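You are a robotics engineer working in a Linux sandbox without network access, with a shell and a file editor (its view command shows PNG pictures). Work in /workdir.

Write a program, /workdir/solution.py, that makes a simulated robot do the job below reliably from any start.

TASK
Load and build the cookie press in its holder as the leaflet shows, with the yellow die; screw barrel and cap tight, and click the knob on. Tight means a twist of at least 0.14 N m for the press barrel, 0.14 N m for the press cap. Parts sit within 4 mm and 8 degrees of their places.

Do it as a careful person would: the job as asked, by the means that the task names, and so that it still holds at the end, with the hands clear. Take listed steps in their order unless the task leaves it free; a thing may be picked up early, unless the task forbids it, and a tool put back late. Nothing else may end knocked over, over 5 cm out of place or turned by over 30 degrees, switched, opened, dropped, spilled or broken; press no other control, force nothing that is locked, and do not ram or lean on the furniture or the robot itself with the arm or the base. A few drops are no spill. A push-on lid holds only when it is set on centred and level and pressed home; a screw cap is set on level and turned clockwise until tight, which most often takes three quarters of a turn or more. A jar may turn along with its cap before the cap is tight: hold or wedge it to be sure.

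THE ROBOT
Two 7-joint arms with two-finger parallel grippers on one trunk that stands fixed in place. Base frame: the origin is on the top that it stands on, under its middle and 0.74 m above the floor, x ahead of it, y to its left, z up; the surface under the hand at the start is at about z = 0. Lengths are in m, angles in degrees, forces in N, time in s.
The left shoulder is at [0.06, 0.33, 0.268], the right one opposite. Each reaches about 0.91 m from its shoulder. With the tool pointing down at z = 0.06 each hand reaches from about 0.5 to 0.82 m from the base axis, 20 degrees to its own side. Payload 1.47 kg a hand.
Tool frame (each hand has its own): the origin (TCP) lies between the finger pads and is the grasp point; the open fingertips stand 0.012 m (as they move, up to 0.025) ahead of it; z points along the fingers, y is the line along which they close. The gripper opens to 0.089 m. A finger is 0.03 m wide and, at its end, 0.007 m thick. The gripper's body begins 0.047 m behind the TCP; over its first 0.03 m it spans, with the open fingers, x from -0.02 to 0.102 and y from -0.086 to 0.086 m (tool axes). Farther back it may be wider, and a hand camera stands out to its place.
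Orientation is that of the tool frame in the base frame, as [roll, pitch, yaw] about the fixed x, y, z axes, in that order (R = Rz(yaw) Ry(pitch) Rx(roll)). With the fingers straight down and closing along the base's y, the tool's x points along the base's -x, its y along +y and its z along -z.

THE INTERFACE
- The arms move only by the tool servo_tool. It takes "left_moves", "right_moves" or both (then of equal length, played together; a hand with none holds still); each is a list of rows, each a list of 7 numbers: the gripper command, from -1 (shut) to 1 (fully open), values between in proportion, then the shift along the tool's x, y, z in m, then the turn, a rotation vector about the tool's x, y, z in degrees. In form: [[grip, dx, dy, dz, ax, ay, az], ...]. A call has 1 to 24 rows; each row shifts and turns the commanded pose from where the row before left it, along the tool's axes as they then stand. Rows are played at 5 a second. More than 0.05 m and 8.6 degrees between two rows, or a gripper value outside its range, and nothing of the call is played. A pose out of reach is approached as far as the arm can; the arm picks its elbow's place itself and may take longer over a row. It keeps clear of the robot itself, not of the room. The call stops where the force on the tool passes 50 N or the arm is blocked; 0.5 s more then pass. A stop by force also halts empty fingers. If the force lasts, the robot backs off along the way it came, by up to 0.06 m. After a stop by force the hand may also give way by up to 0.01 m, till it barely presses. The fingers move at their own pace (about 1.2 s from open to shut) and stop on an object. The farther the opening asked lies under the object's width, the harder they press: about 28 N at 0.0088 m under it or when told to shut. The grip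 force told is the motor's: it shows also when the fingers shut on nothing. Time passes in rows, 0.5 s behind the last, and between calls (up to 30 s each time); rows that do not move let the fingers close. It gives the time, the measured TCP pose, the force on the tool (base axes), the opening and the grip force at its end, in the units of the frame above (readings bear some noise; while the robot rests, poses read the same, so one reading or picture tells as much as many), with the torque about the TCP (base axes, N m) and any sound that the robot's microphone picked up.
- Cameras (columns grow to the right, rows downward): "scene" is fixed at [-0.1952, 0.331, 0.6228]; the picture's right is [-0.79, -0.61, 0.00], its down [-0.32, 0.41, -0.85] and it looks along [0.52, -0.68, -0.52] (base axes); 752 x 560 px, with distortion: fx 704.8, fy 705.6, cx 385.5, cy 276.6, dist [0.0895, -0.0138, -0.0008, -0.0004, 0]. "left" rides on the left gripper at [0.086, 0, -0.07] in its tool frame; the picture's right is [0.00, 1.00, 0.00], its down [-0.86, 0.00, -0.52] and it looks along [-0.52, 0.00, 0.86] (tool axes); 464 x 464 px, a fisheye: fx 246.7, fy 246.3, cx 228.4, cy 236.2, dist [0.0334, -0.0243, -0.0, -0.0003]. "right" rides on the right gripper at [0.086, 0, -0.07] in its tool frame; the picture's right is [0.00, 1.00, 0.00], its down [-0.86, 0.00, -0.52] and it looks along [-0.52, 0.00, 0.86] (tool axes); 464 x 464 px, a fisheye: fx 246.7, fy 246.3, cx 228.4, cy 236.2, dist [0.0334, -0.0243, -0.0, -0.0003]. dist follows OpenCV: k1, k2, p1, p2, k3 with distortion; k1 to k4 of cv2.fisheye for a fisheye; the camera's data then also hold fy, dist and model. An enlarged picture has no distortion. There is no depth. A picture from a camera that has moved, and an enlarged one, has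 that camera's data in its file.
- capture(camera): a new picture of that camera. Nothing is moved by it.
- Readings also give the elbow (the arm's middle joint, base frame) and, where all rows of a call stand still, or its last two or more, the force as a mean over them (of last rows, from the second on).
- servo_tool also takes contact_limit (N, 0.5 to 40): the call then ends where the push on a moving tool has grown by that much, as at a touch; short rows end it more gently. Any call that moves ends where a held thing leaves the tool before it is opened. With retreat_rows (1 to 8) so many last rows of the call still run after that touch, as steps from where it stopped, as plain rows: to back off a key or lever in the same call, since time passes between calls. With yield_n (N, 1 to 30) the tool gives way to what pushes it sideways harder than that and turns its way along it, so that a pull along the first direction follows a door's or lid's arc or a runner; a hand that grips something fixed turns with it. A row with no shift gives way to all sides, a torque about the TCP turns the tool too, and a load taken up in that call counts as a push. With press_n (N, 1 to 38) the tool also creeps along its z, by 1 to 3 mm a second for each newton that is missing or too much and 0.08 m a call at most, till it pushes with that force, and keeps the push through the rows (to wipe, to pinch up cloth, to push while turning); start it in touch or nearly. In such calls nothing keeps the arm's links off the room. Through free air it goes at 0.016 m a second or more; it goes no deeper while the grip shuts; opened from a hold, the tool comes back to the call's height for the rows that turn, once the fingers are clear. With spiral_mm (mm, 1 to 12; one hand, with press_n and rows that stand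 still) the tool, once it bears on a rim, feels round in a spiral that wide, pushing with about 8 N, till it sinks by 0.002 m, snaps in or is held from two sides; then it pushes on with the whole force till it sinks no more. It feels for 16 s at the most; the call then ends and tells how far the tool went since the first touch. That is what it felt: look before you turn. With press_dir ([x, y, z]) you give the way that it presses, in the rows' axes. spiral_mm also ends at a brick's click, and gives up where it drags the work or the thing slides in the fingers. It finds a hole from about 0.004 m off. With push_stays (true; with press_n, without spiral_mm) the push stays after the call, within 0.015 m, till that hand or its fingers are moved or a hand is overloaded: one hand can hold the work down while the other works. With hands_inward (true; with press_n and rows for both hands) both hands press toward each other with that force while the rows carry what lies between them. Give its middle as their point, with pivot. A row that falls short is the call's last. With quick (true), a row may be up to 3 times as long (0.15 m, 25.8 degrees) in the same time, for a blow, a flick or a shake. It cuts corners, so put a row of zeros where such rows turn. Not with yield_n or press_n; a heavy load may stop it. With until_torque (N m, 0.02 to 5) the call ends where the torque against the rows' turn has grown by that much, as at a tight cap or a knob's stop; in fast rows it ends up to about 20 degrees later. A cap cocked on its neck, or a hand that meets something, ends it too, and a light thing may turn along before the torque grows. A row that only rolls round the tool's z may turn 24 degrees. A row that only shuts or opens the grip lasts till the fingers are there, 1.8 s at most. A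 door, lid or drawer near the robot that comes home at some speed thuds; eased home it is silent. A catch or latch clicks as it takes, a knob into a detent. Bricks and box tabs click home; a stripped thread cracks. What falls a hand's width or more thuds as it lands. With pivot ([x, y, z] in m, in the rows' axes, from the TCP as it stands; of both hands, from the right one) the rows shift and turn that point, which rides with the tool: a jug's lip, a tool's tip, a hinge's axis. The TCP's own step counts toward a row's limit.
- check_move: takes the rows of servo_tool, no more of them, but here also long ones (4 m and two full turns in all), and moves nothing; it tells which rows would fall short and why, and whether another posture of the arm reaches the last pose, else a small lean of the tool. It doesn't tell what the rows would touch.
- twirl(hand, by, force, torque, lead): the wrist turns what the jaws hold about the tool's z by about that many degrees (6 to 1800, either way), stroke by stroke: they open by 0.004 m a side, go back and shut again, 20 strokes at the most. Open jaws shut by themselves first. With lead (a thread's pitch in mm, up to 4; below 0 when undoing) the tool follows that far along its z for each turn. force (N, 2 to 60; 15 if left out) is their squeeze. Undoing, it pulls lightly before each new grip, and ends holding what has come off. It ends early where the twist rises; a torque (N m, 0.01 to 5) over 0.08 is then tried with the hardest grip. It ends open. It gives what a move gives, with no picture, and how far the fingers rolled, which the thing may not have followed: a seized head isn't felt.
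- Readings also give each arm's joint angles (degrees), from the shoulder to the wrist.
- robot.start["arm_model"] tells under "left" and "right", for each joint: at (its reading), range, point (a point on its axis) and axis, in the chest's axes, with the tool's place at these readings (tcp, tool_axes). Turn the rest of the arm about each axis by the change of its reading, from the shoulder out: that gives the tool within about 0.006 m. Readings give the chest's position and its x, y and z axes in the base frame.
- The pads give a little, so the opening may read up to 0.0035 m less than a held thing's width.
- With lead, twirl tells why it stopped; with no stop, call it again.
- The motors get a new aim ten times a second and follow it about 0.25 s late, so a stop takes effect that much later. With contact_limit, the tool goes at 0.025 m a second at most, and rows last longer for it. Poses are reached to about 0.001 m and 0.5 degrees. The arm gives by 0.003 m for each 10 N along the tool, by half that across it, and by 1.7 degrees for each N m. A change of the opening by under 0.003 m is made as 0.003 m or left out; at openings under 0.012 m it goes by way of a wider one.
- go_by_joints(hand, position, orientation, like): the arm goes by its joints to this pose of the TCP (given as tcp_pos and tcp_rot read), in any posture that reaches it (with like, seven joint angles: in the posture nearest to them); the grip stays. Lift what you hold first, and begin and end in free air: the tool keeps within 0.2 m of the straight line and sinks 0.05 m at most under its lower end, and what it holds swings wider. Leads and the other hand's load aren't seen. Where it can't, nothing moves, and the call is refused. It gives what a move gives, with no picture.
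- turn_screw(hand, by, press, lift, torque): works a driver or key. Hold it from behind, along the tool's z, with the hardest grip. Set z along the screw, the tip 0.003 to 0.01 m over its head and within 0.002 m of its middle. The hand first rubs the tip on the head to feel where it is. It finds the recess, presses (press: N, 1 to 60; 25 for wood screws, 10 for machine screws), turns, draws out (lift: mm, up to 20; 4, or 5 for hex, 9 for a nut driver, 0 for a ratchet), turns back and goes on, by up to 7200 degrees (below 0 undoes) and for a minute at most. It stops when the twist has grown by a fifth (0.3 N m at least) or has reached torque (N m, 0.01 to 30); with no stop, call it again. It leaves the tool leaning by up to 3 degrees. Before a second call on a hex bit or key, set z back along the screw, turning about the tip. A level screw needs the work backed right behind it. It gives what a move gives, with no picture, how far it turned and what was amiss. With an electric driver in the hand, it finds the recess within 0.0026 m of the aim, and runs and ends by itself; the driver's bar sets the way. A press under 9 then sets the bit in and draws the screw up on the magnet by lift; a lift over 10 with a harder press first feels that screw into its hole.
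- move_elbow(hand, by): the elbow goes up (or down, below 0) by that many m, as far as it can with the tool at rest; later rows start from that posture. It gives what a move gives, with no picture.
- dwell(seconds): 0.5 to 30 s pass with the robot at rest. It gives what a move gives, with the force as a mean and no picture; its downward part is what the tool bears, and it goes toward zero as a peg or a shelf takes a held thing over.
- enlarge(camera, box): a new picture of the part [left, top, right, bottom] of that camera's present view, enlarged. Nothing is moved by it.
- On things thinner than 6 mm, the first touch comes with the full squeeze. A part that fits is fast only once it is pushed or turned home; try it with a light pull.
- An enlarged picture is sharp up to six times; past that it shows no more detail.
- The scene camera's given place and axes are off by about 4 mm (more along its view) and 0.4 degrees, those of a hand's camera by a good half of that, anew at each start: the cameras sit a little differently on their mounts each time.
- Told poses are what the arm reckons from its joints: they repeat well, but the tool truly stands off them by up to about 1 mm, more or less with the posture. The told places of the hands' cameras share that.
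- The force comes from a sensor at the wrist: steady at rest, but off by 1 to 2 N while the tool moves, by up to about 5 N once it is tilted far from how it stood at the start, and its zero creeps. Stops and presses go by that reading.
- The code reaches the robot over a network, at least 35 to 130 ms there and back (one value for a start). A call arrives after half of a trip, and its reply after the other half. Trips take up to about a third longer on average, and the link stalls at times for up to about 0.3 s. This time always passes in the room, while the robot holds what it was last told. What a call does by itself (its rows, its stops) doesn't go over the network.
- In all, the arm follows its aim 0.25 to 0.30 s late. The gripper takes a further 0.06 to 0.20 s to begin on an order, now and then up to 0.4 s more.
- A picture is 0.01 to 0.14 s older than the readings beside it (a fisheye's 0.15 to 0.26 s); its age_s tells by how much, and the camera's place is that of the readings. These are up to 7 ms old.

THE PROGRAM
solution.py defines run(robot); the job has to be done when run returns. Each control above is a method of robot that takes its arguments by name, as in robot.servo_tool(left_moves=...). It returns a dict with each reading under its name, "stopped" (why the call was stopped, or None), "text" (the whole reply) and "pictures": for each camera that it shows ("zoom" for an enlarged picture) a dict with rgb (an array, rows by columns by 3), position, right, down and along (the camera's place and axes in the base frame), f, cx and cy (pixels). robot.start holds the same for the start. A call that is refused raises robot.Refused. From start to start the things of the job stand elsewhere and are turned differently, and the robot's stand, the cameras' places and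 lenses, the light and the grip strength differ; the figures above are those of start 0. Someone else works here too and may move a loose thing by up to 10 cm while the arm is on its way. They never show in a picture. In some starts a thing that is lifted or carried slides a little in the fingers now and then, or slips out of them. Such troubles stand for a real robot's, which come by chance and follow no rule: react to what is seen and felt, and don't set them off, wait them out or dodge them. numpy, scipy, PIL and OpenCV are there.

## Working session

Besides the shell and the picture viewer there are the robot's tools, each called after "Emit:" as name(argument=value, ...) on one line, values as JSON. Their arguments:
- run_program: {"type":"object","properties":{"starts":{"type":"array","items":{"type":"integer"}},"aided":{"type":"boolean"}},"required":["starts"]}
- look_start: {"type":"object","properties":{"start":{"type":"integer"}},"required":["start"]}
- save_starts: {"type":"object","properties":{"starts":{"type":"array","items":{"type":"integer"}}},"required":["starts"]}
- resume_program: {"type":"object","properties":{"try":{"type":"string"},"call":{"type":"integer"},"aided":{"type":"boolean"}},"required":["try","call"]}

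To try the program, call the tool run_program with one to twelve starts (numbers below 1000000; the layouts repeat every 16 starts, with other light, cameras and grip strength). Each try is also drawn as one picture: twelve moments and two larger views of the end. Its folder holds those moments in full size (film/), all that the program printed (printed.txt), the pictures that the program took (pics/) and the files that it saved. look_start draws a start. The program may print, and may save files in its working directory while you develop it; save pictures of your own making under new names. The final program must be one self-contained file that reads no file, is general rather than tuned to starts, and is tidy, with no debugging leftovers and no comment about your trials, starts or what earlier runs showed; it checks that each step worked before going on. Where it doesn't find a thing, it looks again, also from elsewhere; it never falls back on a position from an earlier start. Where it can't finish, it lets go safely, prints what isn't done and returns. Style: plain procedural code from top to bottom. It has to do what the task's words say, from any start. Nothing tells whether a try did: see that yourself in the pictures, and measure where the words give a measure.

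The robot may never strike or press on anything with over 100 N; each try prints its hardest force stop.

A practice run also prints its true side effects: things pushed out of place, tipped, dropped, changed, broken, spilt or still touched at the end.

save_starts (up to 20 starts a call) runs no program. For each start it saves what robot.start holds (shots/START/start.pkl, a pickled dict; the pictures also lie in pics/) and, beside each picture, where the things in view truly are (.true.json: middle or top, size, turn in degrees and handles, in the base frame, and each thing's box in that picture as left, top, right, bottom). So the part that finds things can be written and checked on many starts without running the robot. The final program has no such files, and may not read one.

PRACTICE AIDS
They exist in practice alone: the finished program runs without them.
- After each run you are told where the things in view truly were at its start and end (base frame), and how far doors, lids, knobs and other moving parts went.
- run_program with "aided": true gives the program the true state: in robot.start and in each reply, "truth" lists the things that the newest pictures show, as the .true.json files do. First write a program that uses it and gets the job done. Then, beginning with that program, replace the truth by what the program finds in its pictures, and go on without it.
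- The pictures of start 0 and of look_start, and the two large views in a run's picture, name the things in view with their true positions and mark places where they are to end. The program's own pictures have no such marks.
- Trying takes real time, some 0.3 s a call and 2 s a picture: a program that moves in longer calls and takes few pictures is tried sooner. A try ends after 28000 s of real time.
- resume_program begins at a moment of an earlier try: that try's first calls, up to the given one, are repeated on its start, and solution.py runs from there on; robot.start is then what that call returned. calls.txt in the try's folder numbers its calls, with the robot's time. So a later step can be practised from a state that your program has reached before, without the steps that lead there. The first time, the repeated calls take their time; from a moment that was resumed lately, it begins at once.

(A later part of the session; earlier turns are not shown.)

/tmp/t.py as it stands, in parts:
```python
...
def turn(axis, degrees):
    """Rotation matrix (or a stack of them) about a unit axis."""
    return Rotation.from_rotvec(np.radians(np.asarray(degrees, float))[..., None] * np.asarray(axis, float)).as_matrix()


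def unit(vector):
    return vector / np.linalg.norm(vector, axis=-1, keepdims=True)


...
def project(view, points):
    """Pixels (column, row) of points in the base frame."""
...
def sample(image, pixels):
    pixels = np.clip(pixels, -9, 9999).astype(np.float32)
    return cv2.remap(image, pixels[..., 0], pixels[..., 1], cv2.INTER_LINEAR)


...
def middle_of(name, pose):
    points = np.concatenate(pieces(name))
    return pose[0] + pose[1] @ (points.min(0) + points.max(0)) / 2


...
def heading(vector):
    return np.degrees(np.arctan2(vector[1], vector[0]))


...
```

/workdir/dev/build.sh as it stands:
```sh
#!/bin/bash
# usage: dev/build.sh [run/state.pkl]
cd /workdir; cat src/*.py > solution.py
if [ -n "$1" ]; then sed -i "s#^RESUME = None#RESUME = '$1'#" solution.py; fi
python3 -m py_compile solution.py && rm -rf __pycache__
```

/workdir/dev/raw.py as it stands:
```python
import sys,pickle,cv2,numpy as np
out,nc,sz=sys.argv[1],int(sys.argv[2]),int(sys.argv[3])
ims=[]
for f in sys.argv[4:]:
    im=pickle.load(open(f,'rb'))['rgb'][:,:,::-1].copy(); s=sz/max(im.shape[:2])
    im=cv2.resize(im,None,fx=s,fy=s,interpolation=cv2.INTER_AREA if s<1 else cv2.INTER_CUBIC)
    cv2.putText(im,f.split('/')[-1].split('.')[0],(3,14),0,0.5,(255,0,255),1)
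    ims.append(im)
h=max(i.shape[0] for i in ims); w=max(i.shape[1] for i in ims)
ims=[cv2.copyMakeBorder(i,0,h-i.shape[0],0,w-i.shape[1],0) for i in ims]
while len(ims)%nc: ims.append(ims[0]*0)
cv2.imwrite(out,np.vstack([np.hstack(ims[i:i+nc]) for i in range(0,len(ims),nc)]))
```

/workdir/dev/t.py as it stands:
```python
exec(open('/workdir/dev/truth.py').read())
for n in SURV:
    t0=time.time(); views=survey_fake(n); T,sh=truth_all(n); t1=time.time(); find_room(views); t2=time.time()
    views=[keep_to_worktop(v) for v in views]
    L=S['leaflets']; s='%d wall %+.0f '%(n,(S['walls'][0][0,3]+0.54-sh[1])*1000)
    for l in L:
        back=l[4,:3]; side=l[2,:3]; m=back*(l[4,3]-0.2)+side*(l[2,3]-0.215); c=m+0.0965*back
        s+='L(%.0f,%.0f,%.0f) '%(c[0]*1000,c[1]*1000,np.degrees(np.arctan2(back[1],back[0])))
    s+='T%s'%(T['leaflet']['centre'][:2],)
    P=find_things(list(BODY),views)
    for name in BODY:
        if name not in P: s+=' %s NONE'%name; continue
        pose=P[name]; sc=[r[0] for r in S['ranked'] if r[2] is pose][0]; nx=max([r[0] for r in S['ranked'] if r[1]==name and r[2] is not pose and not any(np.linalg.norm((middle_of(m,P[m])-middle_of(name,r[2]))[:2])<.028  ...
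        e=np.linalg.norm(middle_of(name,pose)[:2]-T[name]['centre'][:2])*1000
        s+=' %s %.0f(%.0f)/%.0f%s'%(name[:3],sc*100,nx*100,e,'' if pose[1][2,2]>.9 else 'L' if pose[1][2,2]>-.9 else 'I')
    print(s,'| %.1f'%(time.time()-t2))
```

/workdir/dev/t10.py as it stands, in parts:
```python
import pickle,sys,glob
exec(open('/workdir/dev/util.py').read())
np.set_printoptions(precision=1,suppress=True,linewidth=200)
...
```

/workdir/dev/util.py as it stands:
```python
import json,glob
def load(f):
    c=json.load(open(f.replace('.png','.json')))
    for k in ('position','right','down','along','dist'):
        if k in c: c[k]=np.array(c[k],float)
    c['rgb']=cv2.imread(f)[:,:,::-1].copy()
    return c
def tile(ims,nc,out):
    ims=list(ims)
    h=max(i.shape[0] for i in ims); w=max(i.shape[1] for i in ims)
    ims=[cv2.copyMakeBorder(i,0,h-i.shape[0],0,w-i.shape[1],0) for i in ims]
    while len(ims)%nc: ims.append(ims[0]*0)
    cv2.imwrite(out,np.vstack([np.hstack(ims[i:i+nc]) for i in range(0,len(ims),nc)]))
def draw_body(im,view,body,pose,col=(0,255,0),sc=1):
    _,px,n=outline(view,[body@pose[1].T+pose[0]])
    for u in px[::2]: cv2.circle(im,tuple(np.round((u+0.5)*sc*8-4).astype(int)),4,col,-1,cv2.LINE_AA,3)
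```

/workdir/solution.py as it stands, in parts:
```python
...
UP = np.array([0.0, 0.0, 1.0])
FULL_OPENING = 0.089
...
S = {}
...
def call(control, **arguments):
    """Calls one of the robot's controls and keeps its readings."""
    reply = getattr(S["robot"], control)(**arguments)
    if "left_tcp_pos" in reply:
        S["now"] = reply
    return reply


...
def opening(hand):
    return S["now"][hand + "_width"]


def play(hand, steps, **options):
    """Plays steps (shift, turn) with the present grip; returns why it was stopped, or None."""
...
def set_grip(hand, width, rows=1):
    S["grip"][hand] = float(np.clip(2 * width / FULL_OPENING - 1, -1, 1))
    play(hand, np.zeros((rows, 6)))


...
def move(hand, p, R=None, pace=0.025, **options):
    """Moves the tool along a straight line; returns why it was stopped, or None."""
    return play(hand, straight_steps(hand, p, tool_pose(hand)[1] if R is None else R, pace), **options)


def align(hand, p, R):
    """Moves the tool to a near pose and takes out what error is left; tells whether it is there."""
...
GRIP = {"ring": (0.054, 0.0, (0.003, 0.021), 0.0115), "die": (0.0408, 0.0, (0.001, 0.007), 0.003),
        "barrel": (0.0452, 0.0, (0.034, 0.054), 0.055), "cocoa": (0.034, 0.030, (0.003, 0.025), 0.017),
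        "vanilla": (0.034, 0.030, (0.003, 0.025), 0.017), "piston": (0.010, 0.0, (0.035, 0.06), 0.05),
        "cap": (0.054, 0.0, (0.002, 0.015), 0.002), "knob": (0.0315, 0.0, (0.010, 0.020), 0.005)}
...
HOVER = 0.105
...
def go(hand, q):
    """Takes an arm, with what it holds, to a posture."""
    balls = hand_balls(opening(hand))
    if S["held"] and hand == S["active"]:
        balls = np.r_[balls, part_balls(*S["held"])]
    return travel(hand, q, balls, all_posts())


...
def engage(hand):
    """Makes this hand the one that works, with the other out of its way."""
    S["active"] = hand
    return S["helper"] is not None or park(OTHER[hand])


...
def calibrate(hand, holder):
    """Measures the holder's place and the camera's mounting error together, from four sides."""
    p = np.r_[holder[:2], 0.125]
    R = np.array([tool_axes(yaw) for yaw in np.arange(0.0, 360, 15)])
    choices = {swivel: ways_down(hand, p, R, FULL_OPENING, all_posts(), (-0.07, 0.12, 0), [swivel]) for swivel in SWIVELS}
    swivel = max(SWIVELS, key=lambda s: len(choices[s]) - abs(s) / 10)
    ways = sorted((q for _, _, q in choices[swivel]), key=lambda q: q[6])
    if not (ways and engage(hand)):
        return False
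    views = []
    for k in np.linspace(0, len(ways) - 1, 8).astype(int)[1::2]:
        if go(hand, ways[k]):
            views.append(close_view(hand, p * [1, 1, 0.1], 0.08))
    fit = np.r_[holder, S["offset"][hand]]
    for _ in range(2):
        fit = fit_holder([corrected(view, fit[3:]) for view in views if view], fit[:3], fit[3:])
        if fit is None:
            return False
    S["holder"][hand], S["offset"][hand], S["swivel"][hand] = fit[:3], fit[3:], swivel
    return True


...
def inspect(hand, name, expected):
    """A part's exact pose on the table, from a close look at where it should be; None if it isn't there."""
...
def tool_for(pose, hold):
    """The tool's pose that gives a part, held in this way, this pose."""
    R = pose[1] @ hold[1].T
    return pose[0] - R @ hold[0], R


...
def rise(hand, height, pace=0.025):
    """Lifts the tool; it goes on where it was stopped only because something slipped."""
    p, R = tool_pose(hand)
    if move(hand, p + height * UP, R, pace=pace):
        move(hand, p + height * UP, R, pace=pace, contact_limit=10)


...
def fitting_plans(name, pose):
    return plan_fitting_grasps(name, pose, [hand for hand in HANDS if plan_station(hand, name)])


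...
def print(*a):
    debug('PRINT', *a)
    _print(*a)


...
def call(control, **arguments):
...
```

```bash
cd /workdir && python3 dev/raw.py v/a.png 4 340 runs/027_start5/d326_inspect_vanilla.pkl runs/027_start5/d370_inspect_vanilla.pkl runs/027_start5/d416_inspect_vanilla.pkl runs/027_start5/d431_hold_vanilla.pkl; grep -h "gripped" runs/02[1-7]*/log.txt | awk '{w=$(NF-1); f=$NF; if (w<0.0335 && w>0.02 && f<24) print w,f}' | sort | uniq -c | sort -k2 | tr '\n' ';'
```

```text
      1 0.0273 18.7;      1 0.0295 0.0;      1 0.0301 0.1;      1 0.0304 1.7;      1 0.0307 2.0;      1 0.0307 3.3;      1 0.0307 3.5;      1 0.0308 2.4;      1 0.0308 2.9;      1 0.0308 3.0;      3 0.0308 3.2;      1 0.0308 3.3;      1 0.0309 2.6;      1 0.0309 2.9;      2 0.0311 2.2;      2 0.0311 2.7;      1 0.0311 3.1;      1 0.0311 3.2;      1 0.0312 2.2;      1 0.0312 3.0;      1 0.0313 2.1;      2 0.0313 2.4;      1 0.0313 3.0;
```

View /workdir/v/a.png

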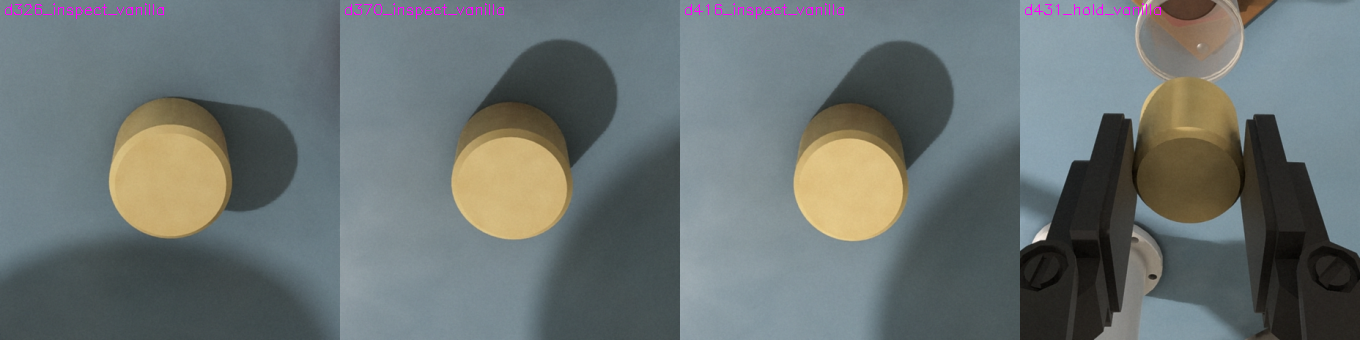

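```bash
cd /workdir && cat > dev/x1.py <<'EOF'


def run2(robot):
    pass


def fit(name):
    plan = fitting_plans(name, S["things"][name])[0]
    hand = plan["hand"]
    engage(hand); go(hand, plan["q"]); set_grip(hand, FULL_OPENING)
    pose = inspect(hand, name, S["things"][name])
    p, R = tool_for((pose[0], S["things"][name][1]), plan["hold"])
    set_grip(hand, 0.05)
    align(hand, p + HOVER * UP, R); move(hand, p, R, pace=0.005); align(hand, p, R)
    for ask in (0.035, 0.034, 0.033, 0.032, 0.0315, 0.031, 0.0305, 0.030, 0.0295, 0.029):
        out = []
        for k in range(5):
            set_grip(hand, 0.05)
            set_grip(hand, ask)
            a = opening(hand), S["now"][hand + "_finger_force"]
            call("dwell", seconds=1.0)
            out.append("%.1f/%.1f>%.1f/%.1f" % (a[0] * 1000, a[1], opening(hand) * 1000, S["now"][hand + "_finger_force"]))
        print(name, ask, " ".join(out))
    set_grip(hand, 0.05); rise(hand, 0.1)
    if name == "vanilla":
        raise RuntimeError("done")
    return True


_run = run
def run(robot):
    global GRIP
    for n in ("ring", "die", "barrel"):
        pass
    _run(robot)

_fit2 = fit
def fit(name):
    return True if name in S["built"] else _fit2(name)
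EOF
dev/build.sh 027_start5/s293_cocoa.pkl && cat dev/x1.py >> solution.py; grep -c REFUSED runs/027_start5/log.txt; sed -n '290,294p' runs/027_start5/calls.txt
```

```text
1
290 439.1 s servo_tool
291 443.4 s servo_tool
292 444.5 s servo_tool
293 446.8 s go_by_joints
294 448.8 s go_by_joints
```

Emit:
resume_program(try="027_start5", call=292, aided=true)

```text
start 5: the program ran to its end; ended at 913 s after 336 calls; force stops 0; side effects: cp cocoa broken; cp vanilla broken; picture: runs/028_start5/film.png
truly, at the start (base frame, m): press ring middle [0.189, -0.07, 0.011], turned -123.0 degrees; press die middle [0.181, -0.31, 0.004], turned 64.0 degrees; cocoa dough middle [0.458, -0.259, 0.014], turned 133.0 degrees; vanilla dough middle [0.279, -0.399, 0.014], turned -164.0 degrees; press piston middle [0.453, -0.331, 0.035], turned -34.0 degrees; press barrel middle [0.301, -0.072, 0.022], turned 72.0 degrees; press cap middle [0.358, -0.43, 0.008], turned -169.0 degrees; press knob middle [0.441, -0.038, 0.012], turned -160.0 degrees; leaflet middle [0.603, -0.192, 0.133], turned -90.0 degrees; press die middle [0.343, 0.01, 0.004], turned -90.0 degrees; round mould cup middle [0.408, 0.145, 0.015], turned -90.0 degrees; press die middle [0.258, 0.01, 0.004], turned -90.0 degrees; hexagon mould cup middle [0.328, 0.145, 0.015], turned -106.0 degrees; mould button middle [0.438, 0.23, 0.008], turned -90.0 degrees; square mould cup middle [0.248, 0.153, 0.015], turned -98.0 degrees; mould button middle [0.243, 0.212, 0.008], turned -90.0 degrees
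truly, at the end (base frame, m): press ring middle [0.328, -0.19, 0.023], turned 29.0 degrees; press die middle [0.328, -0.189, 0.02], turned 66.0 degrees; cocoa dough middle [0.46, -0.26, 0.014], turned 135.0 degrees; vanilla dough middle [0.279, -0.4, 0.014], turned -165.0 degrees; press piston middle [0.453, -0.331, 0.035], turned -34.0 degrees; press barrel middle [0.328, -0.19, 0.069], turned 89.0 degrees; press cap middle [0.358, -0.43, 0.008], turned -169.0 degrees; press knob middle [0.441, -0.038, 0.012], turned -160.0 degrees; leaflet middle [0.622, 0.34, 0.133], turned -90.0 degrees; mould button middle [0.438, 0.23, 0.008], turned -90.0 degrees; mould spring middle [0.243, 0.33, 0.01], turned -90.0 degrees; mould button middle [0.243, 0.27, 0.008], turned -90.0 degrees; round mould cup middle [0.408, 0.145, 0.015], turned -90.0 degrees; hexagon mould cup middle [0.328, 0.145, 0.015], turned -106.0 degrees; mould button middle [0.243, 0.212, 0.008], turned -90.0 degrees; square stamp middle [0.408, 0.527, 0.032], turned -81.0 degrees
cocoa 0.035 34.9/1.0>34.9/0.8 34.9/0.1>34.9/0.1 34.9/0.0>34.9/0.0 34.9/0.0>34.9/0.0 34.9/0.0>34.9/0.0
cocoa 0.034 34.4/1.2>34.4/0.9 34.4/1.1>34.4/1.0 34.0/1.5>34.0/0.8 34.4/0.5>34.0/0.5 34.4/0.3>34.4/0.6
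cocoa 0.033 32.3/2.1>31.9/1.6 32.8/0.0>32.8/0.6 33.2/0.9>33.2/0.8 33.6/0.6>33.6/0.9 32.8/0.0>32.8/1.2
cocoa 0.032 31.9/1.0>31.9/0.8 31.5/0.1>31.9/0.5 32.3/1.0>32.3/0.2 32.8/1.3>32.8/0.6 31.9/0.9>31.9/1.1
cocoa 0.0315 31.5/1.4>31.5/1.1 31.5/0.9>31.5/0.9 32.3/1.3>31.9/1.3 31.5/1.3>31.5/1.6 31.9/1.1>31.9/1.3
cocoa 0.031 31.3/0.6>31.3/0.9 29.2/9.1>31.3/0.5 31.3/0.0>31.5/1.1 31.3/1.0>30.9/1.2 31.5/1.2>31.3/1.0
cocoa 0.0305 30.9/1.3>30.9/1.1 29.2/1.9>29.2/1.4 30.4/1.2>30.4/0.7 30.9/1.4>30.9/0.7 30.4/0.1>31.3/0.8
cocoa 0.03 27.3/11.4>30.4/0.5 30.4/0.7>30.4/1.0 30.0/1.7>30.0/0.4 30.4/1.6>30.4/0.7 30.9/0.9>30.9/1.0
cocoa 0.0295 29.6/0.0>30.0/0.9 29.6/1.0>29.6/0.9 29.6/0.1>29.6/0.4 30.0/1.1>30.0/1.3 29.6/1.3>29.2/1.2
cocoa 0.029 26.0/12.7>29.2/1.4 29.2/0.1>29.6/1.1 28.8/1.4>28.8/1.1 29.6/0.2>29.2/0.7 29.2/0.0>29.6/0.4
vanilla 0.035 34.9/0.1>34.9/0.0 34.9/0.1>34.9/0.1 34.9/0.2>34.9/0.0 34.9/0.1>34.9/0.1 34.9/0.0>34.9/0.0
vanilla 0.034 34.4/0.3>34.4/1.1 34.4/1.3>34.4/0.4 34.9/0.9>34.9/0.4 34.0/0.3>34.0/0.4 34.0/0.8>34.0/0.3
vanilla 0.033 30.9/10.3>32.8/0.3 33.2/0.7>33.2/1.0 33.2/0.1>33.6/0.6 33.2/1.3>33.2/1.1 31.5/1.7>31.5/1.5
vanilla 0.032 31.5/2.1>31.3/1.7 31.5/1.9>31.5/1.5 31.5/1.2>31.5/1.7 31.5/1.6>31.5/0.8 31.3/1.7>31.3/1.8
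vanilla 0.0315 31.9/2.1>31.9/1.6 31.3/1.7>31.3/1.8 31.5/1.2>31.5/1.8 31.3/1.7>31.3/1.6 31.9/1.7>31.9/1.6
vanilla 0.031 31.3/1.9>31.5/1.2 30.4/2.1>30.4/2.2 31.3/1.7>31.3/1.9 30.4/2.7>30.4/2.8 30.4/3.2>30.4/2.4
vanilla 0.0305 31.3/1.9>31.3/1.6 33.2/0.8>31.3/1.2 30.0/2.6>30.0/2.6 30.4/1.9>30.4/2.2 30.9/1.4>30.9/1.8
vanilla 0.03 30.4/1.7>30.9/2.1 30.4/2.4>30.4/2.3 30.0/2.4>30.0/2.4 30.4/2.2>30.4/2.3 32.3/1.7>30.4/1.8
vanilla 0.0295 30.4/1.7>30.4/2.0 30.0/2.0>30.0/2.1 30.4/0.9>30.4/0.8 29.6/0.9>29.6/1.6 28.8/2.3>28.8/1.4
vanilla 0.029 29.2/1.7>29.2/1.5 30.0/1.0>29.6/0.7 34.0/1.4>28.3/1.5 28.8/1.9>28.8/1.5 29.2/1.6>29.2/2.4
Had to stop: done
Not fitted: cocoa, vanilla, piston, cap, knob
```

```bash
cd /workdir && cat > dev/x1.py <<'EOF'


def poll(hand, start, ask, n=7):
    set_grip(hand, start)
    call("dwell", seconds=0.5)
    t0 = S["now"]["time_s"]
    S["grip"][hand] = 2 * ask / FULL_OPENING - 1
    S["flip"] = -S.get("flip", 1)
    play(hand, [[0, 0, 0.0006 * S["flip"], 0, 0, 0.0]])
    out = []
    for k in range(n):
        out.append("%.1f:%.1f/%.1f" % (S["now"]["time_s"] - t0, opening(hand) * 1000, S["now"][hand + "_finger_force"]))
        r = call("check_move", **{hand + "_moves": [[S["grip"][hand], 0, 0, 0, 0, 0, 0]]})
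        if "left_tcp_pos" not in r:
            r = call("enlarge", camera=hand, box=[0, 0, 40, 40])
    print(start, ask, " ".join(out))


def fit(name):
    if name in S["built"]:
        return True
    plan = fitting_plans(name, S["things"][name])[0]
    hand = plan["hand"]
    engage(hand); go(hand, plan["q"]); set_grip(hand, FULL_OPENING)
    pose = inspect(hand, name, S["things"][name])
    p, R = tool_for((pose[0], S["things"][name][1]), plan["hold"])
    for k in range(4):
        poll(hand, 0.07, 0.03)
    set_grip(hand, 0.05)
    align(hand, p + HOVER * UP, R); move(hand, p, R, pace=0.005); align(hand, p, R)
    for k in range(8):
        poll(hand, 0.05 + 0.002 * k, 0.030)
    set_grip(hand, 0.05); rise(hand, 0.1)
    raise RuntimeError("done")
EOF
dev/build.sh 027_start5/s293_cocoa.pkl && cat dev/x1.py >> solution.py
```

```text
(no output)
```

Emit:
resume_program(try="027_start5", call=292)

```text
start 5: the program ran to its end; ended at 535 s after 224 calls; force stops 0; side effects: none; picture: runs/029_start5/film.png
truly, at the start (base frame, m): press ring middle [0.189, -0.07, 0.011], turned -123.0 degrees; press die middle [0.181, -0.31, 0.004], turned 64.0 degrees; cocoa dough middle [0.458, -0.259, 0.014], turned 133.0 degrees; vanilla dough middle [0.279, -0.399, 0.014], turned -164.0 degrees; press piston middle [0.453, -0.331, 0.035], turned -34.0 degrees; press barrel middle [0.301, -0.072, 0.022], turned 72.0 degrees; press cap middle [0.358, -0.43, 0.008], turned -169.0 degrees; press knob middle [0.441, -0.038, 0.012], turned -160.0 degrees; leaflet middle [0.603, -0.192, 0.133], turned -90.0 degrees; press die middle [0.343, 0.01, 0.004], turned -90.0 degrees; round mould cup middle [0.408, 0.145, 0.015], turned -90.0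 degrees; press die middle [0.258, 0.01, 0.004], turned -90.0 degrees; hexagon mould cup middle [0.328, 0.145, 0.015], turned -106.0 degrees; mould button middle [0.438, 0.23, 0.008], turned -90.0 degrees; square mould cup middle [0.248, 0.153, 0.015], turned -98.0 degrees; mould button middle [0.243, 0.212, 0.008], turned -90.0 degrees
truly, at the end (base frame, m): press ring middle [0.328, -0.19, 0.023], turned 29.0 degrees; press die middle [0.328, -0.189, 0.02], turned 66.0 degrees; cocoa dough middle [0.459, -0.259, 0.014], turned 135.0 degrees; vanilla dough middle [0.279, -0.399, 0.014], turned -164.0 degrees; press piston middle [0.453, -0.331, 0.035], turned -34.0 degrees; press barrel middle [0.328, -0.19, 0.069], turned 89.0 degrees; press cap middle [0.358, -0.43, 0.008], turned -169.0 degrees; press knob middle [0.441, -0.038, 0.012], turned -160.0 degrees; leaflet middle [0.603, -0.192, 0.133], turned -90.0 degrees; press die middle [0.343, 0.01, 0.004], turned -90.0 degrees; leaflet middle [0.622, 0.34, 0.133], turned -90.0 degrees; mould button middle [0.438, 0.23, 0.008], turned -90.0 degrees; round mould cup middle [0.408, 0.145, 0.015], turned -90.0 degrees; hexagon mould cup middle [0.328, 0.145, 0.015], turned -106.0 degrees; press die middle [0.258, 0.01, 0.004], turned -90.0 degrees; square mould cup middle [0.248, 0.153, 0.015], turned -98.0 degrees
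0.07 0.03 1.7:30.4/0.1 1.7:30.4/0.1 1.7:30.4/0.1 1.7:30.4/0.1 1.7:30.4/0.1 1.7:30.4/0.1 1.7:30.4/0.1
0.07 0.03 1.5:30.4/0.1 1.5:30.4/0.1 1.5:30.4/0.1 1.5:30.4/0.1 1.5:30.4/0.1 1.5:30.4/0.1 1.5:30.4/0.1
0.07 0.03 1.4:30.4/0.0 1.4:30.4/0.0 1.4:30.4/0.0 1.4:30.4/0.0 1.4:30.4/0.0 1.4:30.4/0.0 1.4:30.4/0.0
0.07 0.03 1.4:30.4/0.0 1.4:30.4/0.0 1.4:30.4/0.0 1.4:30.4/0.0 1.4:30.4/0.0 1.4:30.4/0.0 1.4:30.4/0.0
0.05 0.03 1.4:30.9/2.7 1.4:30.9/2.7 1.4:30.9/2.7 1.4:30.9/2.7 1.4:30.9/2.7 1.4:30.9/2.7 1.4:30.9/2.7
0.052000000000000005 0.03 1.4:30.9/3.5 1.4:30.9/3.5 1.4:30.9/3.5 1.4:30.9/3.5 1.4:30.9/3.5 1.4:30.9/3.5 1.4:30.9/3.5
0.054000000000000006 0.03 1.4:30.9/2.1 1.4:30.9/2.1 1.4:30.9/2.1 1.4:30.9/2.1 1.4:30.9/2.1 1.4:30.9/2.1 1.4:30.9/2.1
0.056 0.03 1.4:29.2/4.5 1.4:29.2/4.5 1.4:29.2/4.5 1.4:29.2/4.5 1.4:29.2/4.5 1.4:29.2/4.5 1.4:29.2/4.5
0.058 0.03 1.4:30.9/2.4 1.4:30.9/2.4 1.4:30.9/2.4 1.4:30.9/2.4 1.4:30.9/2.4 1.4:30.9/2.4 1.4:30.9/2.4
0.060000000000000005 0.03 1.4:30.9/2.5 1.4:30.9/2.5 1.4:30.9/2.5 1.4:30.9/2.5 1.4:30.9/2.5 1.4:30.9/2.5 1.4:30.9/2.5
0.062 0.03 2.4:30.9/2.9 2.4:30.9/2.9 2.4:30.9/2.9 2.4:30.9/2.9 2.4:30.9/2.9 2.4:30.9/2.9 2.4:30.9/2.9
0.064 0.03 1.5:30.9/2.7 1.5:30.9/2.7 1.5:30.9/2.7 1.5:30.9/2.7 1.5:30.9/2.7 1.5:30.9/2.7 1.5:30.9/2.7
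Had to stop: done
Not fitted: cocoa, vanilla, piston, cap, knob
```

```bash
cd /workdir && python3 - <<'EOF'
s=open('dev/x1.py').read()
a=s.index('    play(hand, [[0, 0, 0.0006');b=s.index('    print(start, ask')
s=s[:a]+'''    play(hand, [[0, 0, 0.0015 * S["flip"], 0, 0, 3.0 * S["flip"]]])
    out = []
    for k in range(n):
        out.append("%.2f:%.1f/%.1f" % (S["now"]["time_s"] - t0, opening(hand) * 1000, S["now"][hand + "_finger_force"]))
        r = call("capture", camera=hand)
    print(list(r)[:8]) if start == 0.05 else 0
'''+s[b:]
s=s.replace('n=7','n=9').replace('range(4)','range(2)').replace('print(start, ask','print(round(start,3), ask')
open('dev/x1.py','w').write(s)
EOF
dev/build.sh 027_start5/s293_cocoa.pkl && cat dev/x1.py >> solution.py
```

```text
(no output)
```

Emit:
resume_program(try="027_start5", call=292)

```text
start 5: the program ran to its end; ended at 518 s after 140 calls; force stops 0; side effects: none; picture: runs/030_start5/film.png
truly, at the start (base frame, m): press ring middle [0.189, -0.07, 0.011], turned -123.0 degrees; press die middle [0.181, -0.31, 0.004], turned 64.0 degrees; cocoa dough middle [0.458, -0.259, 0.014], turned 133.0 degrees; vanilla dough middle [0.279, -0.399, 0.014], turned -164.0 degrees; press piston middle [0.453, -0.331, 0.035], turned -34.0 degrees; press barrel middle [0.301, -0.072, 0.022], turned 72.0 degrees; press cap middle [0.358, -0.43, 0.008], turned -169.0 degrees; press knob middle [0.441, -0.038, 0.012], turned -160.0 degrees; leaflet middle [0.603, -0.192, 0.133], turned -90.0 degrees; press die middle [0.343, 0.01, 0.004], turned -90.0 degrees; round mould cup middle [0.408, 0.145, 0.015], turned -90.0 degrees; press die middle [0.258, 0.01, 0.004], turned -90.0 degrees; hexagon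 mould cup middle [0.328, 0.145, 0.015], turned -106.0 degrees; mould button middle [0.438, 0.23, 0.008], turned -90.0 degrees; square mould cup middle [0.248, 0.153, 0.015], turned -98.0 degrees; mould button middle [0.243, 0.212, 0.008], turned -90.0 degrees
truly, at the end (base frame, m): press ring middle [0.328, -0.19, 0.023], turned 29.0 degrees; press die middle [0.328, -0.189, 0.02], turned 66.0 degrees; cocoa dough middle [0.458, -0.259, 0.014], turned 135.0 degrees; vanilla dough middle [0.279, -0.399, 0.014], turned -164.0 degrees; press piston middle [0.453, -0.331, 0.035], turned -34.0 degrees; press barrel middle [0.328, -0.19, 0.069], turned 89.0 degrees; press cap middle [0.358, -0.43, 0.008], turned -169.0 degrees; press knob middle [0.441, -0.038, 0.012], turned -160.0 degrees; leaflet middle [0.603, -0.192, 0.133], turned -90.0 degrees; press die middle [0.343, 0.01, 0.004], turned -90.0 degrees; leaflet middle [0.622, 0.34, 0.133], turned -90.0 degrees; mould button middle [0.438, 0.23, 0.008], turned -90.0 degrees; round mould cup middle [0.408, 0.145, 0.015], turned -90.0 degrees; hexagon mould cup middle [0.328, 0.145, 0.015], turned -106.0 degrees; press die middle [0.258, 0.01, 0.004], turned -90.0 degrees; square mould cup middle [0.248, 0.153, 0.015], turned -98.0 degrees
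0.07 0.03 1.30:30.4/0.1 1.30:30.4/0.1 1.30:30.4/0.1 1.30:30.4/0.1 1.30:30.4/0.1 1.30:30.4/0.1 1.30:30.4/0.1 1.30:30.4/0.1 1.30:30.4/0.1
0.07 0.03 1.40:29.6/0.0 1.40:29.6/0.0 1.40:29.6/0.0 1.40:29.6/0.0 1.40:29.6/0.0 1.40:29.6/0.0 1.40:29.6/0.0 1.40:29.6/0.0 1.40:29.6/0.0
['stopped', 'text', 'taken', 'pictures']
0.05 0.03 1.40:30.9/2.5 1.40:30.9/2.5 1.40:30.9/2.5 1.40:30.9/2.5 1.40:30.9/2.5 1.40:30.9/2.5 1.40:30.9/2.5 1.40:30.9/2.5 1.40:30.9/2.5
0.052 0.03 1.40:30.9/3.0 1.40:30.9/3.0 1.40:30.9/3.0 1.40:30.9/3.0 1.40:30.9/3.0 1.40:30.9/3.0 1.40:30.9/3.0 1.40:30.9/3.0 1.40:30.9/3.0
0.054 0.03 1.40:30.9/2.7 1.40:30.9/2.7 1.40:30.9/2.7 1.40:30.9/2.7 1.40:30.9/2.7 1.40:30.9/2.7 1.40:30.9/2.7 1.40:30.9/2.7 1.40:30.9/2.7
0.056 0.03 1.40:30.9/3.1 1.40:30.9/3.1 1.40:30.9/3.1 1.40:30.9/3.1 1.40:30.9/3.1 1.40:30.9/3.1 1.40:30.9/3.1 1.40:30.9/3.1 1.40:30.9/3.1
0.058 0.03 1.40:30.9/2.7 1.40:30.9/2.7 1.40:30.9/2.7 1.40:30.9/2.7 1.40:30.9/2.7 1.40:30.9/2.7 1.40:30.9/2.7 1.40:30.9/2.7 1.40:30.9/2.7
0.06 0.03 2.20:30.9/2.7 2.20:30.9/2.7 2.20:30.9/2.7 2.20:30.9/2.7 2.20:30.9/2.7 2.20:30.9/2.7 2.20:30.9/2.7 2.20:30.9/2.7 2.20:30.9/2.7
0.062 0.03 1.30:30.9/2.6 1.30:30.9/2.6 1.30:30.9/2.6 1.30:30.9/2.6 1.30:30.9/2.6 1.30:30.9/2.6 1.30:30.9/2.6 1.30:30.9/2.6 1.30:30.9/2.6
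0.064 0.03 1.30:30.9/3.0 1.30:30.9/3.0 1.30:30.9/3.0 1.30:30.9/3.0 1.30:30.9/3.0 1.30:30.9/3.0 1.30:30.9/3.0 1.30:30.9/3.0 1.30:30.9/3.0
Had to stop: done
Not fitted: cocoa, vanilla, piston, cap, knob
```

```bash
cd /workdir && cat > dev/x1.py <<'EOF'


def ramp(hand, widths):
    rows = [[float(2 * w / FULL_OPENING - 1), 0, 0, 0, 0, 0, 0] for w in widths]
    S["grip"][hand] = rows[-1][0]
    call("servo_tool", **{hand + "_moves": rows})


def protoA(hand):
    set_grip(hand, 0.0375)
    set_grip(hand, 0.033)

def protoB(hand):
    set_grip(hand, 0.033)

def protoC(hand):
    set_grip(hand, 0.0355)
    set_grip(hand, 0.032)

def protoD(hand):
    set_grip(hand, 0.032)

PROTO = {"cocoa": protoA, "vanilla": protoB}

def fit(name):
    if name in S["built"]:
        return True
    plan = fitting_plans(name, S["things"][name])[0]
    hand = plan["hand"]
    engage(hand); go(hand, plan["q"]); set_grip(hand, FULL_OPENING)
    pose = inspect(hand, name, S["things"][name])
    p, R = tool_for((pose[0], S["things"][name][1]), plan["hold"])
    set_grip(hand, 0.05)
    align(hand, p + HOVER * UP, R); move(hand, p, R, pace=0.005); align(hand, p, R)
    out = []
    for k in range(70):
        set_grip(hand, 0.05)
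        t0 = S["now"]["time_s"]
        PROTO[name](hand)
        out.append("%.1f/%.1f(%.1f)" % (opening(hand) * 1000, S["now"][hand + "_finger_force"], S["now"]["time_s"] - t0))
    print(name, " ".join(out))
    set_grip(hand, 0.05); rise(hand, 0.1)
    if name == "vanilla":
        raise RuntimeError("done")
    return True
EOF
dev/build.sh 027_start5/s293_cocoa.pkl && cat dev/x1.py >> solution.py
```

```text
(no output)
```

Emit:
resume_program(try="027_start5", call=292)

```text
start 5: the program ran to its end; ended at 908 s after 383 calls; force stops 0; side effects: none; picture: runs/031_start5/film.png
truly, at the start (base frame, m): press ring middle [0.189, -0.07, 0.011], turned -123.0 degrees; press die middle [0.181, -0.31, 0.004], turned 64.0 degrees; cocoa dough middle [0.458, -0.259, 0.014], turned 133.0 degrees; vanilla dough middle [0.279, -0.399, 0.014], turned -164.0 degrees; press piston middle [0.453, -0.331, 0.035], turned -34.0 degrees; press barrel middle [0.301, -0.072, 0.022], turned 72.0 degrees; press cap middle [0.358, -0.43, 0.008], turned -169.0 degrees; press knob middle [0.441, -0.038, 0.012], turned -160.0 degrees; leaflet middle [0.603, -0.192, 0.133], turned -90.0 degrees; press die middle [0.343, 0.01, 0.004], turned -90.0 degrees; round mould cup middle [0.408, 0.145, 0.015], turned -90.0 degrees; press die middle [0.258, 0.01, 0.004], turned -90.0 degrees; hexagon mould cup middle [0.328, 0.145, 0.015], turned -106.0 degrees; mould button middle [0.438, 0.23, 0.008], turned -90.0 degrees; square mould cup middle [0.248, 0.153, 0.015], turned -98.0 degrees; mould button middle [0.243, 0.212, 0.008], turned -90.0 degrees
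truly, at the end (base frame, m): press ring middle [0.328, -0.19, 0.023], turned 29.0 degrees; press die middle [0.328, -0.189, 0.02], turned 66.0 degrees; cocoa dough middle [0.458, -0.259, 0.014], turned 135.0 degrees; vanilla dough middle [0.278, -0.399, 0.014], turned -165.0 degrees; press piston middle [0.453, -0.331, 0.035], turned -34.0 degrees; press barrel middle [0.328, -0.19, 0.069], turned 89.0 degrees; press cap middle [0.358, -0.43, 0.008], turned -169.0 degrees; press knob middle [0.441, -0.038, 0.012], turned -160.0 degrees; leaflet middle [0.622, 0.34, 0.133], turned -90.0 degrees; mould button middle [0.438, 0.23, 0.008], turned -90.0 degrees; round mould cup middle [0.408, 0.145, 0.015], turned -90.0 degrees; hexagon mould cup middle [0.328, 0.145, 0.015], turned -106.0 degrees; square mould cup middle [0.248, 0.153, 0.015], turned -98.0 degrees; leaflet middle [0.603, -0.192, 0.133], turned -90.0 degrees; press die middle [0.258, 0.01, 0.004], turned -90.0 degrees; press die middle [0.343, 0.01, 0.004], turned -90.0 degrees
cocoa 32.8/1.3(2.3) 33.2/0.9(2.0) 32.8/0.1(2.9) 33.2/0.9(2.6) 33.6/0.3(2.2) 32.8/0.5(2.3) 33.2/0.5(2.3) 33.6/0.8(2.2) 33.6/0.8(2.2) 32.8/0.7(2.3) 33.2/1.2(2.2) 33.6/0.5(2.2) 33.6/0.4(2.3) 33.2/0.9(2.3) 33.2/1.0(2.3) 33.6/1.1(2.2) 33.2/1.1(2.3) 33.6/0.8(2.3) 33.6/0.8(2.2) 33.2/1.3(2.3) 33.6/1.3(2.6) 34.0/1.2(2.2) 32.8/0.3(3.0) 33.2/1.0(2.6) 33.6/0.4(2.3) 33.2/1.2(2.3) 33.6/0.7(2.2) 34.0/1.0(2.4) 33.2/1.4(2.2) 33.6/0.6(2.3) 34.0/0.8(2.3) 33.2/1.2(2.3) 33.6/0.5(2.7) 33.2/0.9(2.3) 33.2/0.9(2.0) 33.6/0.5(2.2) 33.2/1.2(2.3) 33.2/1.1(2.2) 33.6/0.3(2.2) 33.2/1.6(2.3) 33.6/0.8(2.3) 33.6/1.1(2.3) 33.2/0.8(2.2) 33.6/0.6(2.4) 34.0/0.7(2.2) 33.2/1.1(2.3) 33.6/1.1(2.3) 32.8/0.8(2.3) 33.6/1.3(2.4) 33.6/1.0(2.0) 33.2/0.9(2.2) 33.6/0.7(2.3) 33.6/1.0(2.3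) 33.2/0.7(2.2) 33.6/0.5(2.0) 32.8/0.7(2.3) 33.2/1.0(2.3) 33.6/0.7(2.0) 33.2/1.6(2.3) 33.6/0.8(2.3) 34.0/1.6(2.4) 33.2/1.3(2.3) 33.6/1.2(2.3) 34.0/1.0(2.2) 33.2/0.4(2.2) 33.6/0.8(2.3) 32.8/1.0(2.0) 33.2/0.9(2.3) 33.6/0.5(2.2) 33.2/0.8(2.2)
vanilla 33.2/0.7(1.2) 31.9/1.8(1.5) 30.0/13.9(1.2) 33.2/1.3(1.2) 31.5/1.7(1.2) 33.2/1.1(1.2) 33.2/0.8(1.2) 33.2/0.0(1.9) 33.6/1.2(1.6) 33.2/0.4(1.2) 33.6/1.2(1.3) 34.0/0.8(1.2) 33.2/0.6(1.3) 33.6/1.1(1.2) 33.2/1.1(1.3) 33.6/0.9(1.2) 33.6/0.5(1.3) 33.2/1.1(1.2) 33.6/1.0(1.3) 34.0/0.8(1.2) 33.2/1.1(1.2) 33.6/1.4(1.4) 32.8/1.0(1.2) 33.6/1.2(1.3) 33.6/1.2(1.2) 33.2/0.8(1.2) 33.2/1.2(1.2) 33.6/0.9(1.3) 32.8/0.3(1.2) 33.6/1.1(1.3) 34.0/0.9(1.2) 33.2/1.5(1.3) 33.6/0.8(1.2) 34.0/0.7(1.3) 33.2/1.1(1.2) 33.6/0.9(1.3) 34.0/1.4(1.2) 33.2/0.1(1.5) 33.6/1.5(1.2) 33.2/0.7(1.3) 33.6/0.9(1.2) 33.6/0.4(1.3) 33.2/1.0(1.2) 33.6/1.1(1.2) 34.0/1.0(1.2) 33.2/0.3(1.3) 33.6/1.0(1.2) 33.2/0.7(1.3) 33.6/0.7(1.2) 33.6/0.7(1.2) 33.2/0.9(1.2) 33.6/0.8(1.4) 33.2/1.1(1.2) 33.6/1.5(1.3) 33.6/1.1(1.2) 33.2/0.4(1.3) 33.6/1.3(1.2) 34.0/0.9(1.3) 33.2/0.6(1.2) 33.6/1.1(1.2) 33.2/0.8(1.2) 33.6/0.6(1.2) 33.6/1.6(1.2) 33.2/0.9(1.2) 33.6/1.2(1.3) 33.6/0.8(1.2) 33.2/1.0(1.2) 33.6/1.3(1.2) 33.2/0.9(1.2) 33.6/1.6(1.2)
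Had to stop: done
Not fitted: cocoa, vanilla, piston, cap, knob
```

```bash
cd /workdir && python3 - <<'EOF'
s=open('dev/x1.py').read()
s=s.replace('''    set_grip(hand, 0.0355)
    set_grip(hand, 0.032)''','''    set_grip(hand, 0.0365)
    set_grip(hand, 0.032)''').replace('''def protoD(hand):
    set_grip(hand, 0.032)''','''def protoD(hand):
    set_grip(hand, 0.0365)
    set_grip(hand, 0.031)''').replace('{"cocoa": protoA, "vanilla": protoB}','{"cocoa": protoC, "vanilla": protoD}').replace('range(70)','range(120)')
s=s.replace('''    print(name, " ".join(out))''','''    a = np.array([[float(x) for x in o.split("(")[0].split("/")] for o in out])
    print(name, "width", np.unique(a[:, 0], return_counts=True), "force", np.percentile(a[:, 1], [0, 5, 10, 50, 90, 100]), [(k, o) for k, o in enumerate(out) if a[k, 1] > 3.5 or a[k, 1] < 0.4])''')
open('dev/x1.py','w').write(s)
EOF
dev/build.sh 027_start5/s293_cocoa.pkl && cat dev/x1.py >> solution.py
```

```text
(no output)
```

Emit:
resume_program(try="027_start5", call=292)

```text
start 5: the program ran to its end; ended at 1343 s after 756 calls; force stops 0; side effects: none; picture: runs/032_start5/film.png
truly, at the start (base frame, m): press ring middle [0.189, -0.07, 0.011], turned -123.0 degrees; press die middle [0.181, -0.31, 0.004], turned 64.0 degrees; cocoa dough middle [0.458, -0.259, 0.014], turned 133.0 degrees; vanilla dough middle [0.279, -0.399, 0.014], turned -164.0 degrees; press piston middle [0.453, -0.331, 0.035], turned -34.0 degrees; press barrel middle [0.301, -0.072, 0.022], turned 72.0 degrees; press cap middle [0.358, -0.43, 0.008], turned -169.0 degrees; press knob middle [0.441, -0.038, 0.012], turned -160.0 degrees; leaflet middle [0.603, -0.192, 0.133], turned -90.0 degrees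; press die middle [0.343, 0.01, 0.004], turned -90.0 degrees; round mould cup middle [0.408, 0.145, 0.015], turned -90.0 degrees; press die middle [0.258, 0.01, 0.004], turned -90.0 degrees; hexagon mould cup middle [0.328, 0.145, 0.015], turned -106.0 degrees; mould button middle [0.438, 0.23, 0.008], turned -90.0 degrees; square mould cup middle [0.248, 0.153, 0.015], turned -98.0 degrees; mould button middle [0.243, 0.212, 0.008], turned -90.0 degrees
truly, at the end (base frame, m): press ring middle [0.328, -0.19, 0.023], turned 29.0 degrees; press die middle [0.328, -0.189, 0.02], turned 66.0 degrees; cocoa dough middle [0.458, -0.259, 0.014], turned 135.0 degrees; vanilla dough middle [0.279, -0.4, 0.014], turned -165.0 degrees; press piston middle [0.453, -0.331, 0.035], turned -34.0 degrees; press barrel middle [0.328, -0.19, 0.069], turned 89.0 degrees; press cap middle [0.358, -0.43, 0.008], turned -169.0 degrees; press knob middle [0.441, -0.038, 0.012], turned -160.0 degrees; leaflet middle [0.622, 0.34, 0.133], turned -90.0 degrees; mould button middle [0.438, 0.23, 0.008], turned -90.0 degrees; round mould cup middle [0.408, 0.145, 0.015], turned -90.0 degrees; hexagon mould cup middle [0.328, 0.145, 0.015], turned -106.0 degrees; square mould cup middle [0.248, 0.153, 0.015], turned -98.0 degrees; leaflet middle [0.603, -0.192, 0.133], turned -90.0 degrees; press die middle [0.258, 0.01, 0.004], turned -90.0 degrees; press die middle [0.343, 0.01, 0.004], turned -90.0 degrees
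cocoa width (array([30. , 31.5, 31.9, 32.3]), array([ 1,  2, 30, 87])) force [ 0.     0.095  0.1    0.6    1.31  10.1  ] [(3, '30.0/10.1(2.3)'), (4, '31.5/0.0(3.0)'), (10, '32.3/0.3(2.2)'), (11, '32.3/0.2(2.2)'), (14, '32.3/0.1(2.2)'), (15, '32.3/0.1(2.2)'), (17, '32.3/0.3(2.3)'), (18, '32.3/0.3(2.1)'), (19, '32.3/0.2(2.6)'), (23, '32.3/0.3(2.2)'), (27, '32.3/0.2(2.3)'), (31, '32.3/0.1(2.4)'), (35, '32.3/0.3(2.3)'), (38, '32.3/0.2(2.3)'), (39, '32.3/0.1(2.4)'), (47, '32.3/0.1(2.2)'), (51, '32.3/0.0(2.2)'), (58, '32.3/0.3(2.3)'), (59, '32.3/0.0(2.2)'), (67, '32.3/0.3(2.2)'), (71, '32.3/0.2(2.2)'), (74, '32.3/0.1(2.2)'), (75, '32.3/0.3(2.2)'), (79, '32.3/0.3(2.2)'), (83, '32.3/0.0(2.2)'), (91, '32.3/0.2(2.3)'), (92, '31.9/0.2(2.3)'), (98, '32.3/0.2(2.2)'), (99, '32.3/0.1(2.3)'), (103, '32.3/0.3(2.3)'), (106, '32.3/0.2(2.5)'), (111, '32.3/0.0(2.3)'), (115, '32.3/0.2(2.3)'), (118, '32.3/0.2(2.3)'), (119, '32.3/0.0(2.1)')]
vanilla width (array([30. , 30.4, 30.9, 31.3, 31.5, 31.9]), array([ 2, 39, 36, 38,  2,  3])) force [0.5 1.  1.1 1.6 2.4 4.1] [(9, '31.9/4.1(3.1)')]
Had to stop: done
Not fitted: cocoa, vanilla, piston, cap, knob
```

View /workdir/runs/027_start7/film.png

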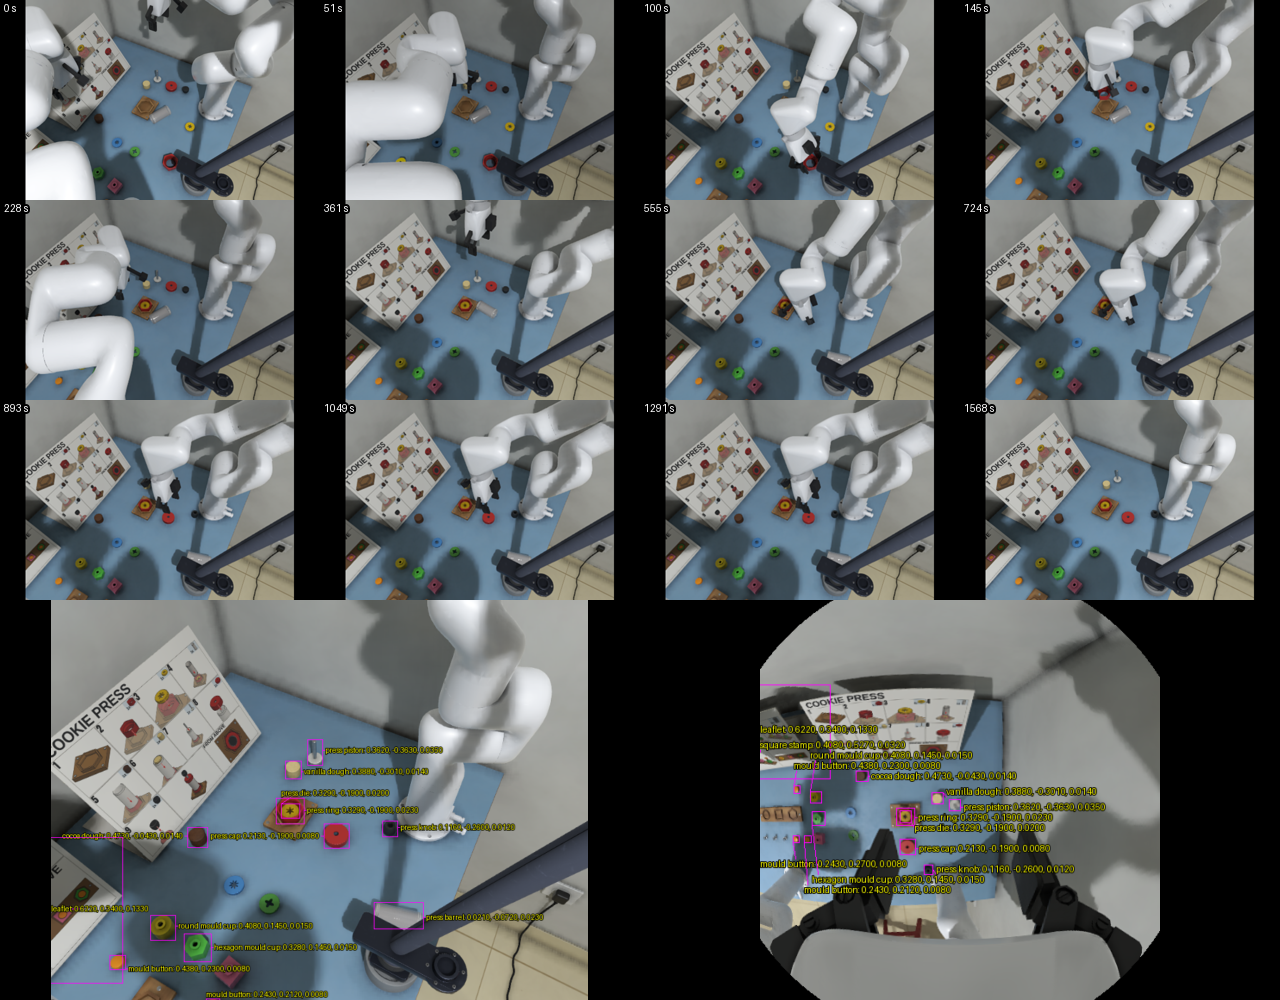

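```bash
cd /workdir && cat > dev/t12.py <<'EOF'
import pickle,sys,glob
exec(open('/workdir/dev/util.py').read())
np.set_printoptions(precision=1,suppress=True,linewidth=200)
def debug(*a): pass
ims=[]
seen=set()
for f in sorted(glob.glob(f'/workdir/runs/02[137]_*/d*_inspect_barrel.pkl'))[::-1]:
    d=pickle.load(open(f,'rb')); t=d.get('truth')
    if not t or abs(t['tilt']-90)>5: continue
    c=middle_of('barrel',d['pose'])
    if np.linalg.norm(c-t['centre'])>0.005: continue
    a=d['pose'][1][:,2]
    print(f[14:34],t['yaw'],round(heading(a)),{k:v for k,v in t.items() if k not in('name','centre','size','yaw','tilt')})
    ya=turn(UP,t['yaw'])[:,0]
    if abs(ya@a)<0.9: ya=turn(UP,t['yaw']+90)[:,0]
    a=a*np.sign(a@ya)
    v=d['view']; b=unit(np.cross(a,v['eye']-c))
    u,w=np.meshgrid(np.arange(-0.054,0.054,0.00016),np.arange(-0.027,0.027,0.00016))
    im=sample(d['rgb'],project(v,c+u[...,None]*a+w[...,None]*b))[:,:,::-1].copy()
    cv2.putText(im,f[14:30],(3,14),0,0.5,(255,0,255),1); ims.append(im)
    if len(ims)==6: break
tile(ims,2,'/workdir/v/a.png')
EOF
cat src/[a-h]_*.py dev/t12.py > /tmp/t.py; python3 /tmp/t.py
```

```text
027_start8/d442_insp 170.0 -99 {'foot_top_z': [-0.006, 0.051]}
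027_start8/d357_insp 147.0 57 {'foot_top_z': [-0.009, 0.054]}
027_start8/d314_insp 170.0 -100 {'foot_top_z': [-0.007, 0.052]}
027_start8/d152_insp 100.0 -81 {'foot_top_z': [0.0, 0.045]}
027_start7/d250_insp 83.0 -8 {'foot_top_z': [-0.009, 0.054]}
027_start7/d209_insp 89.0 -2 {'foot_top_z': [-0.007, 0.052]}
```

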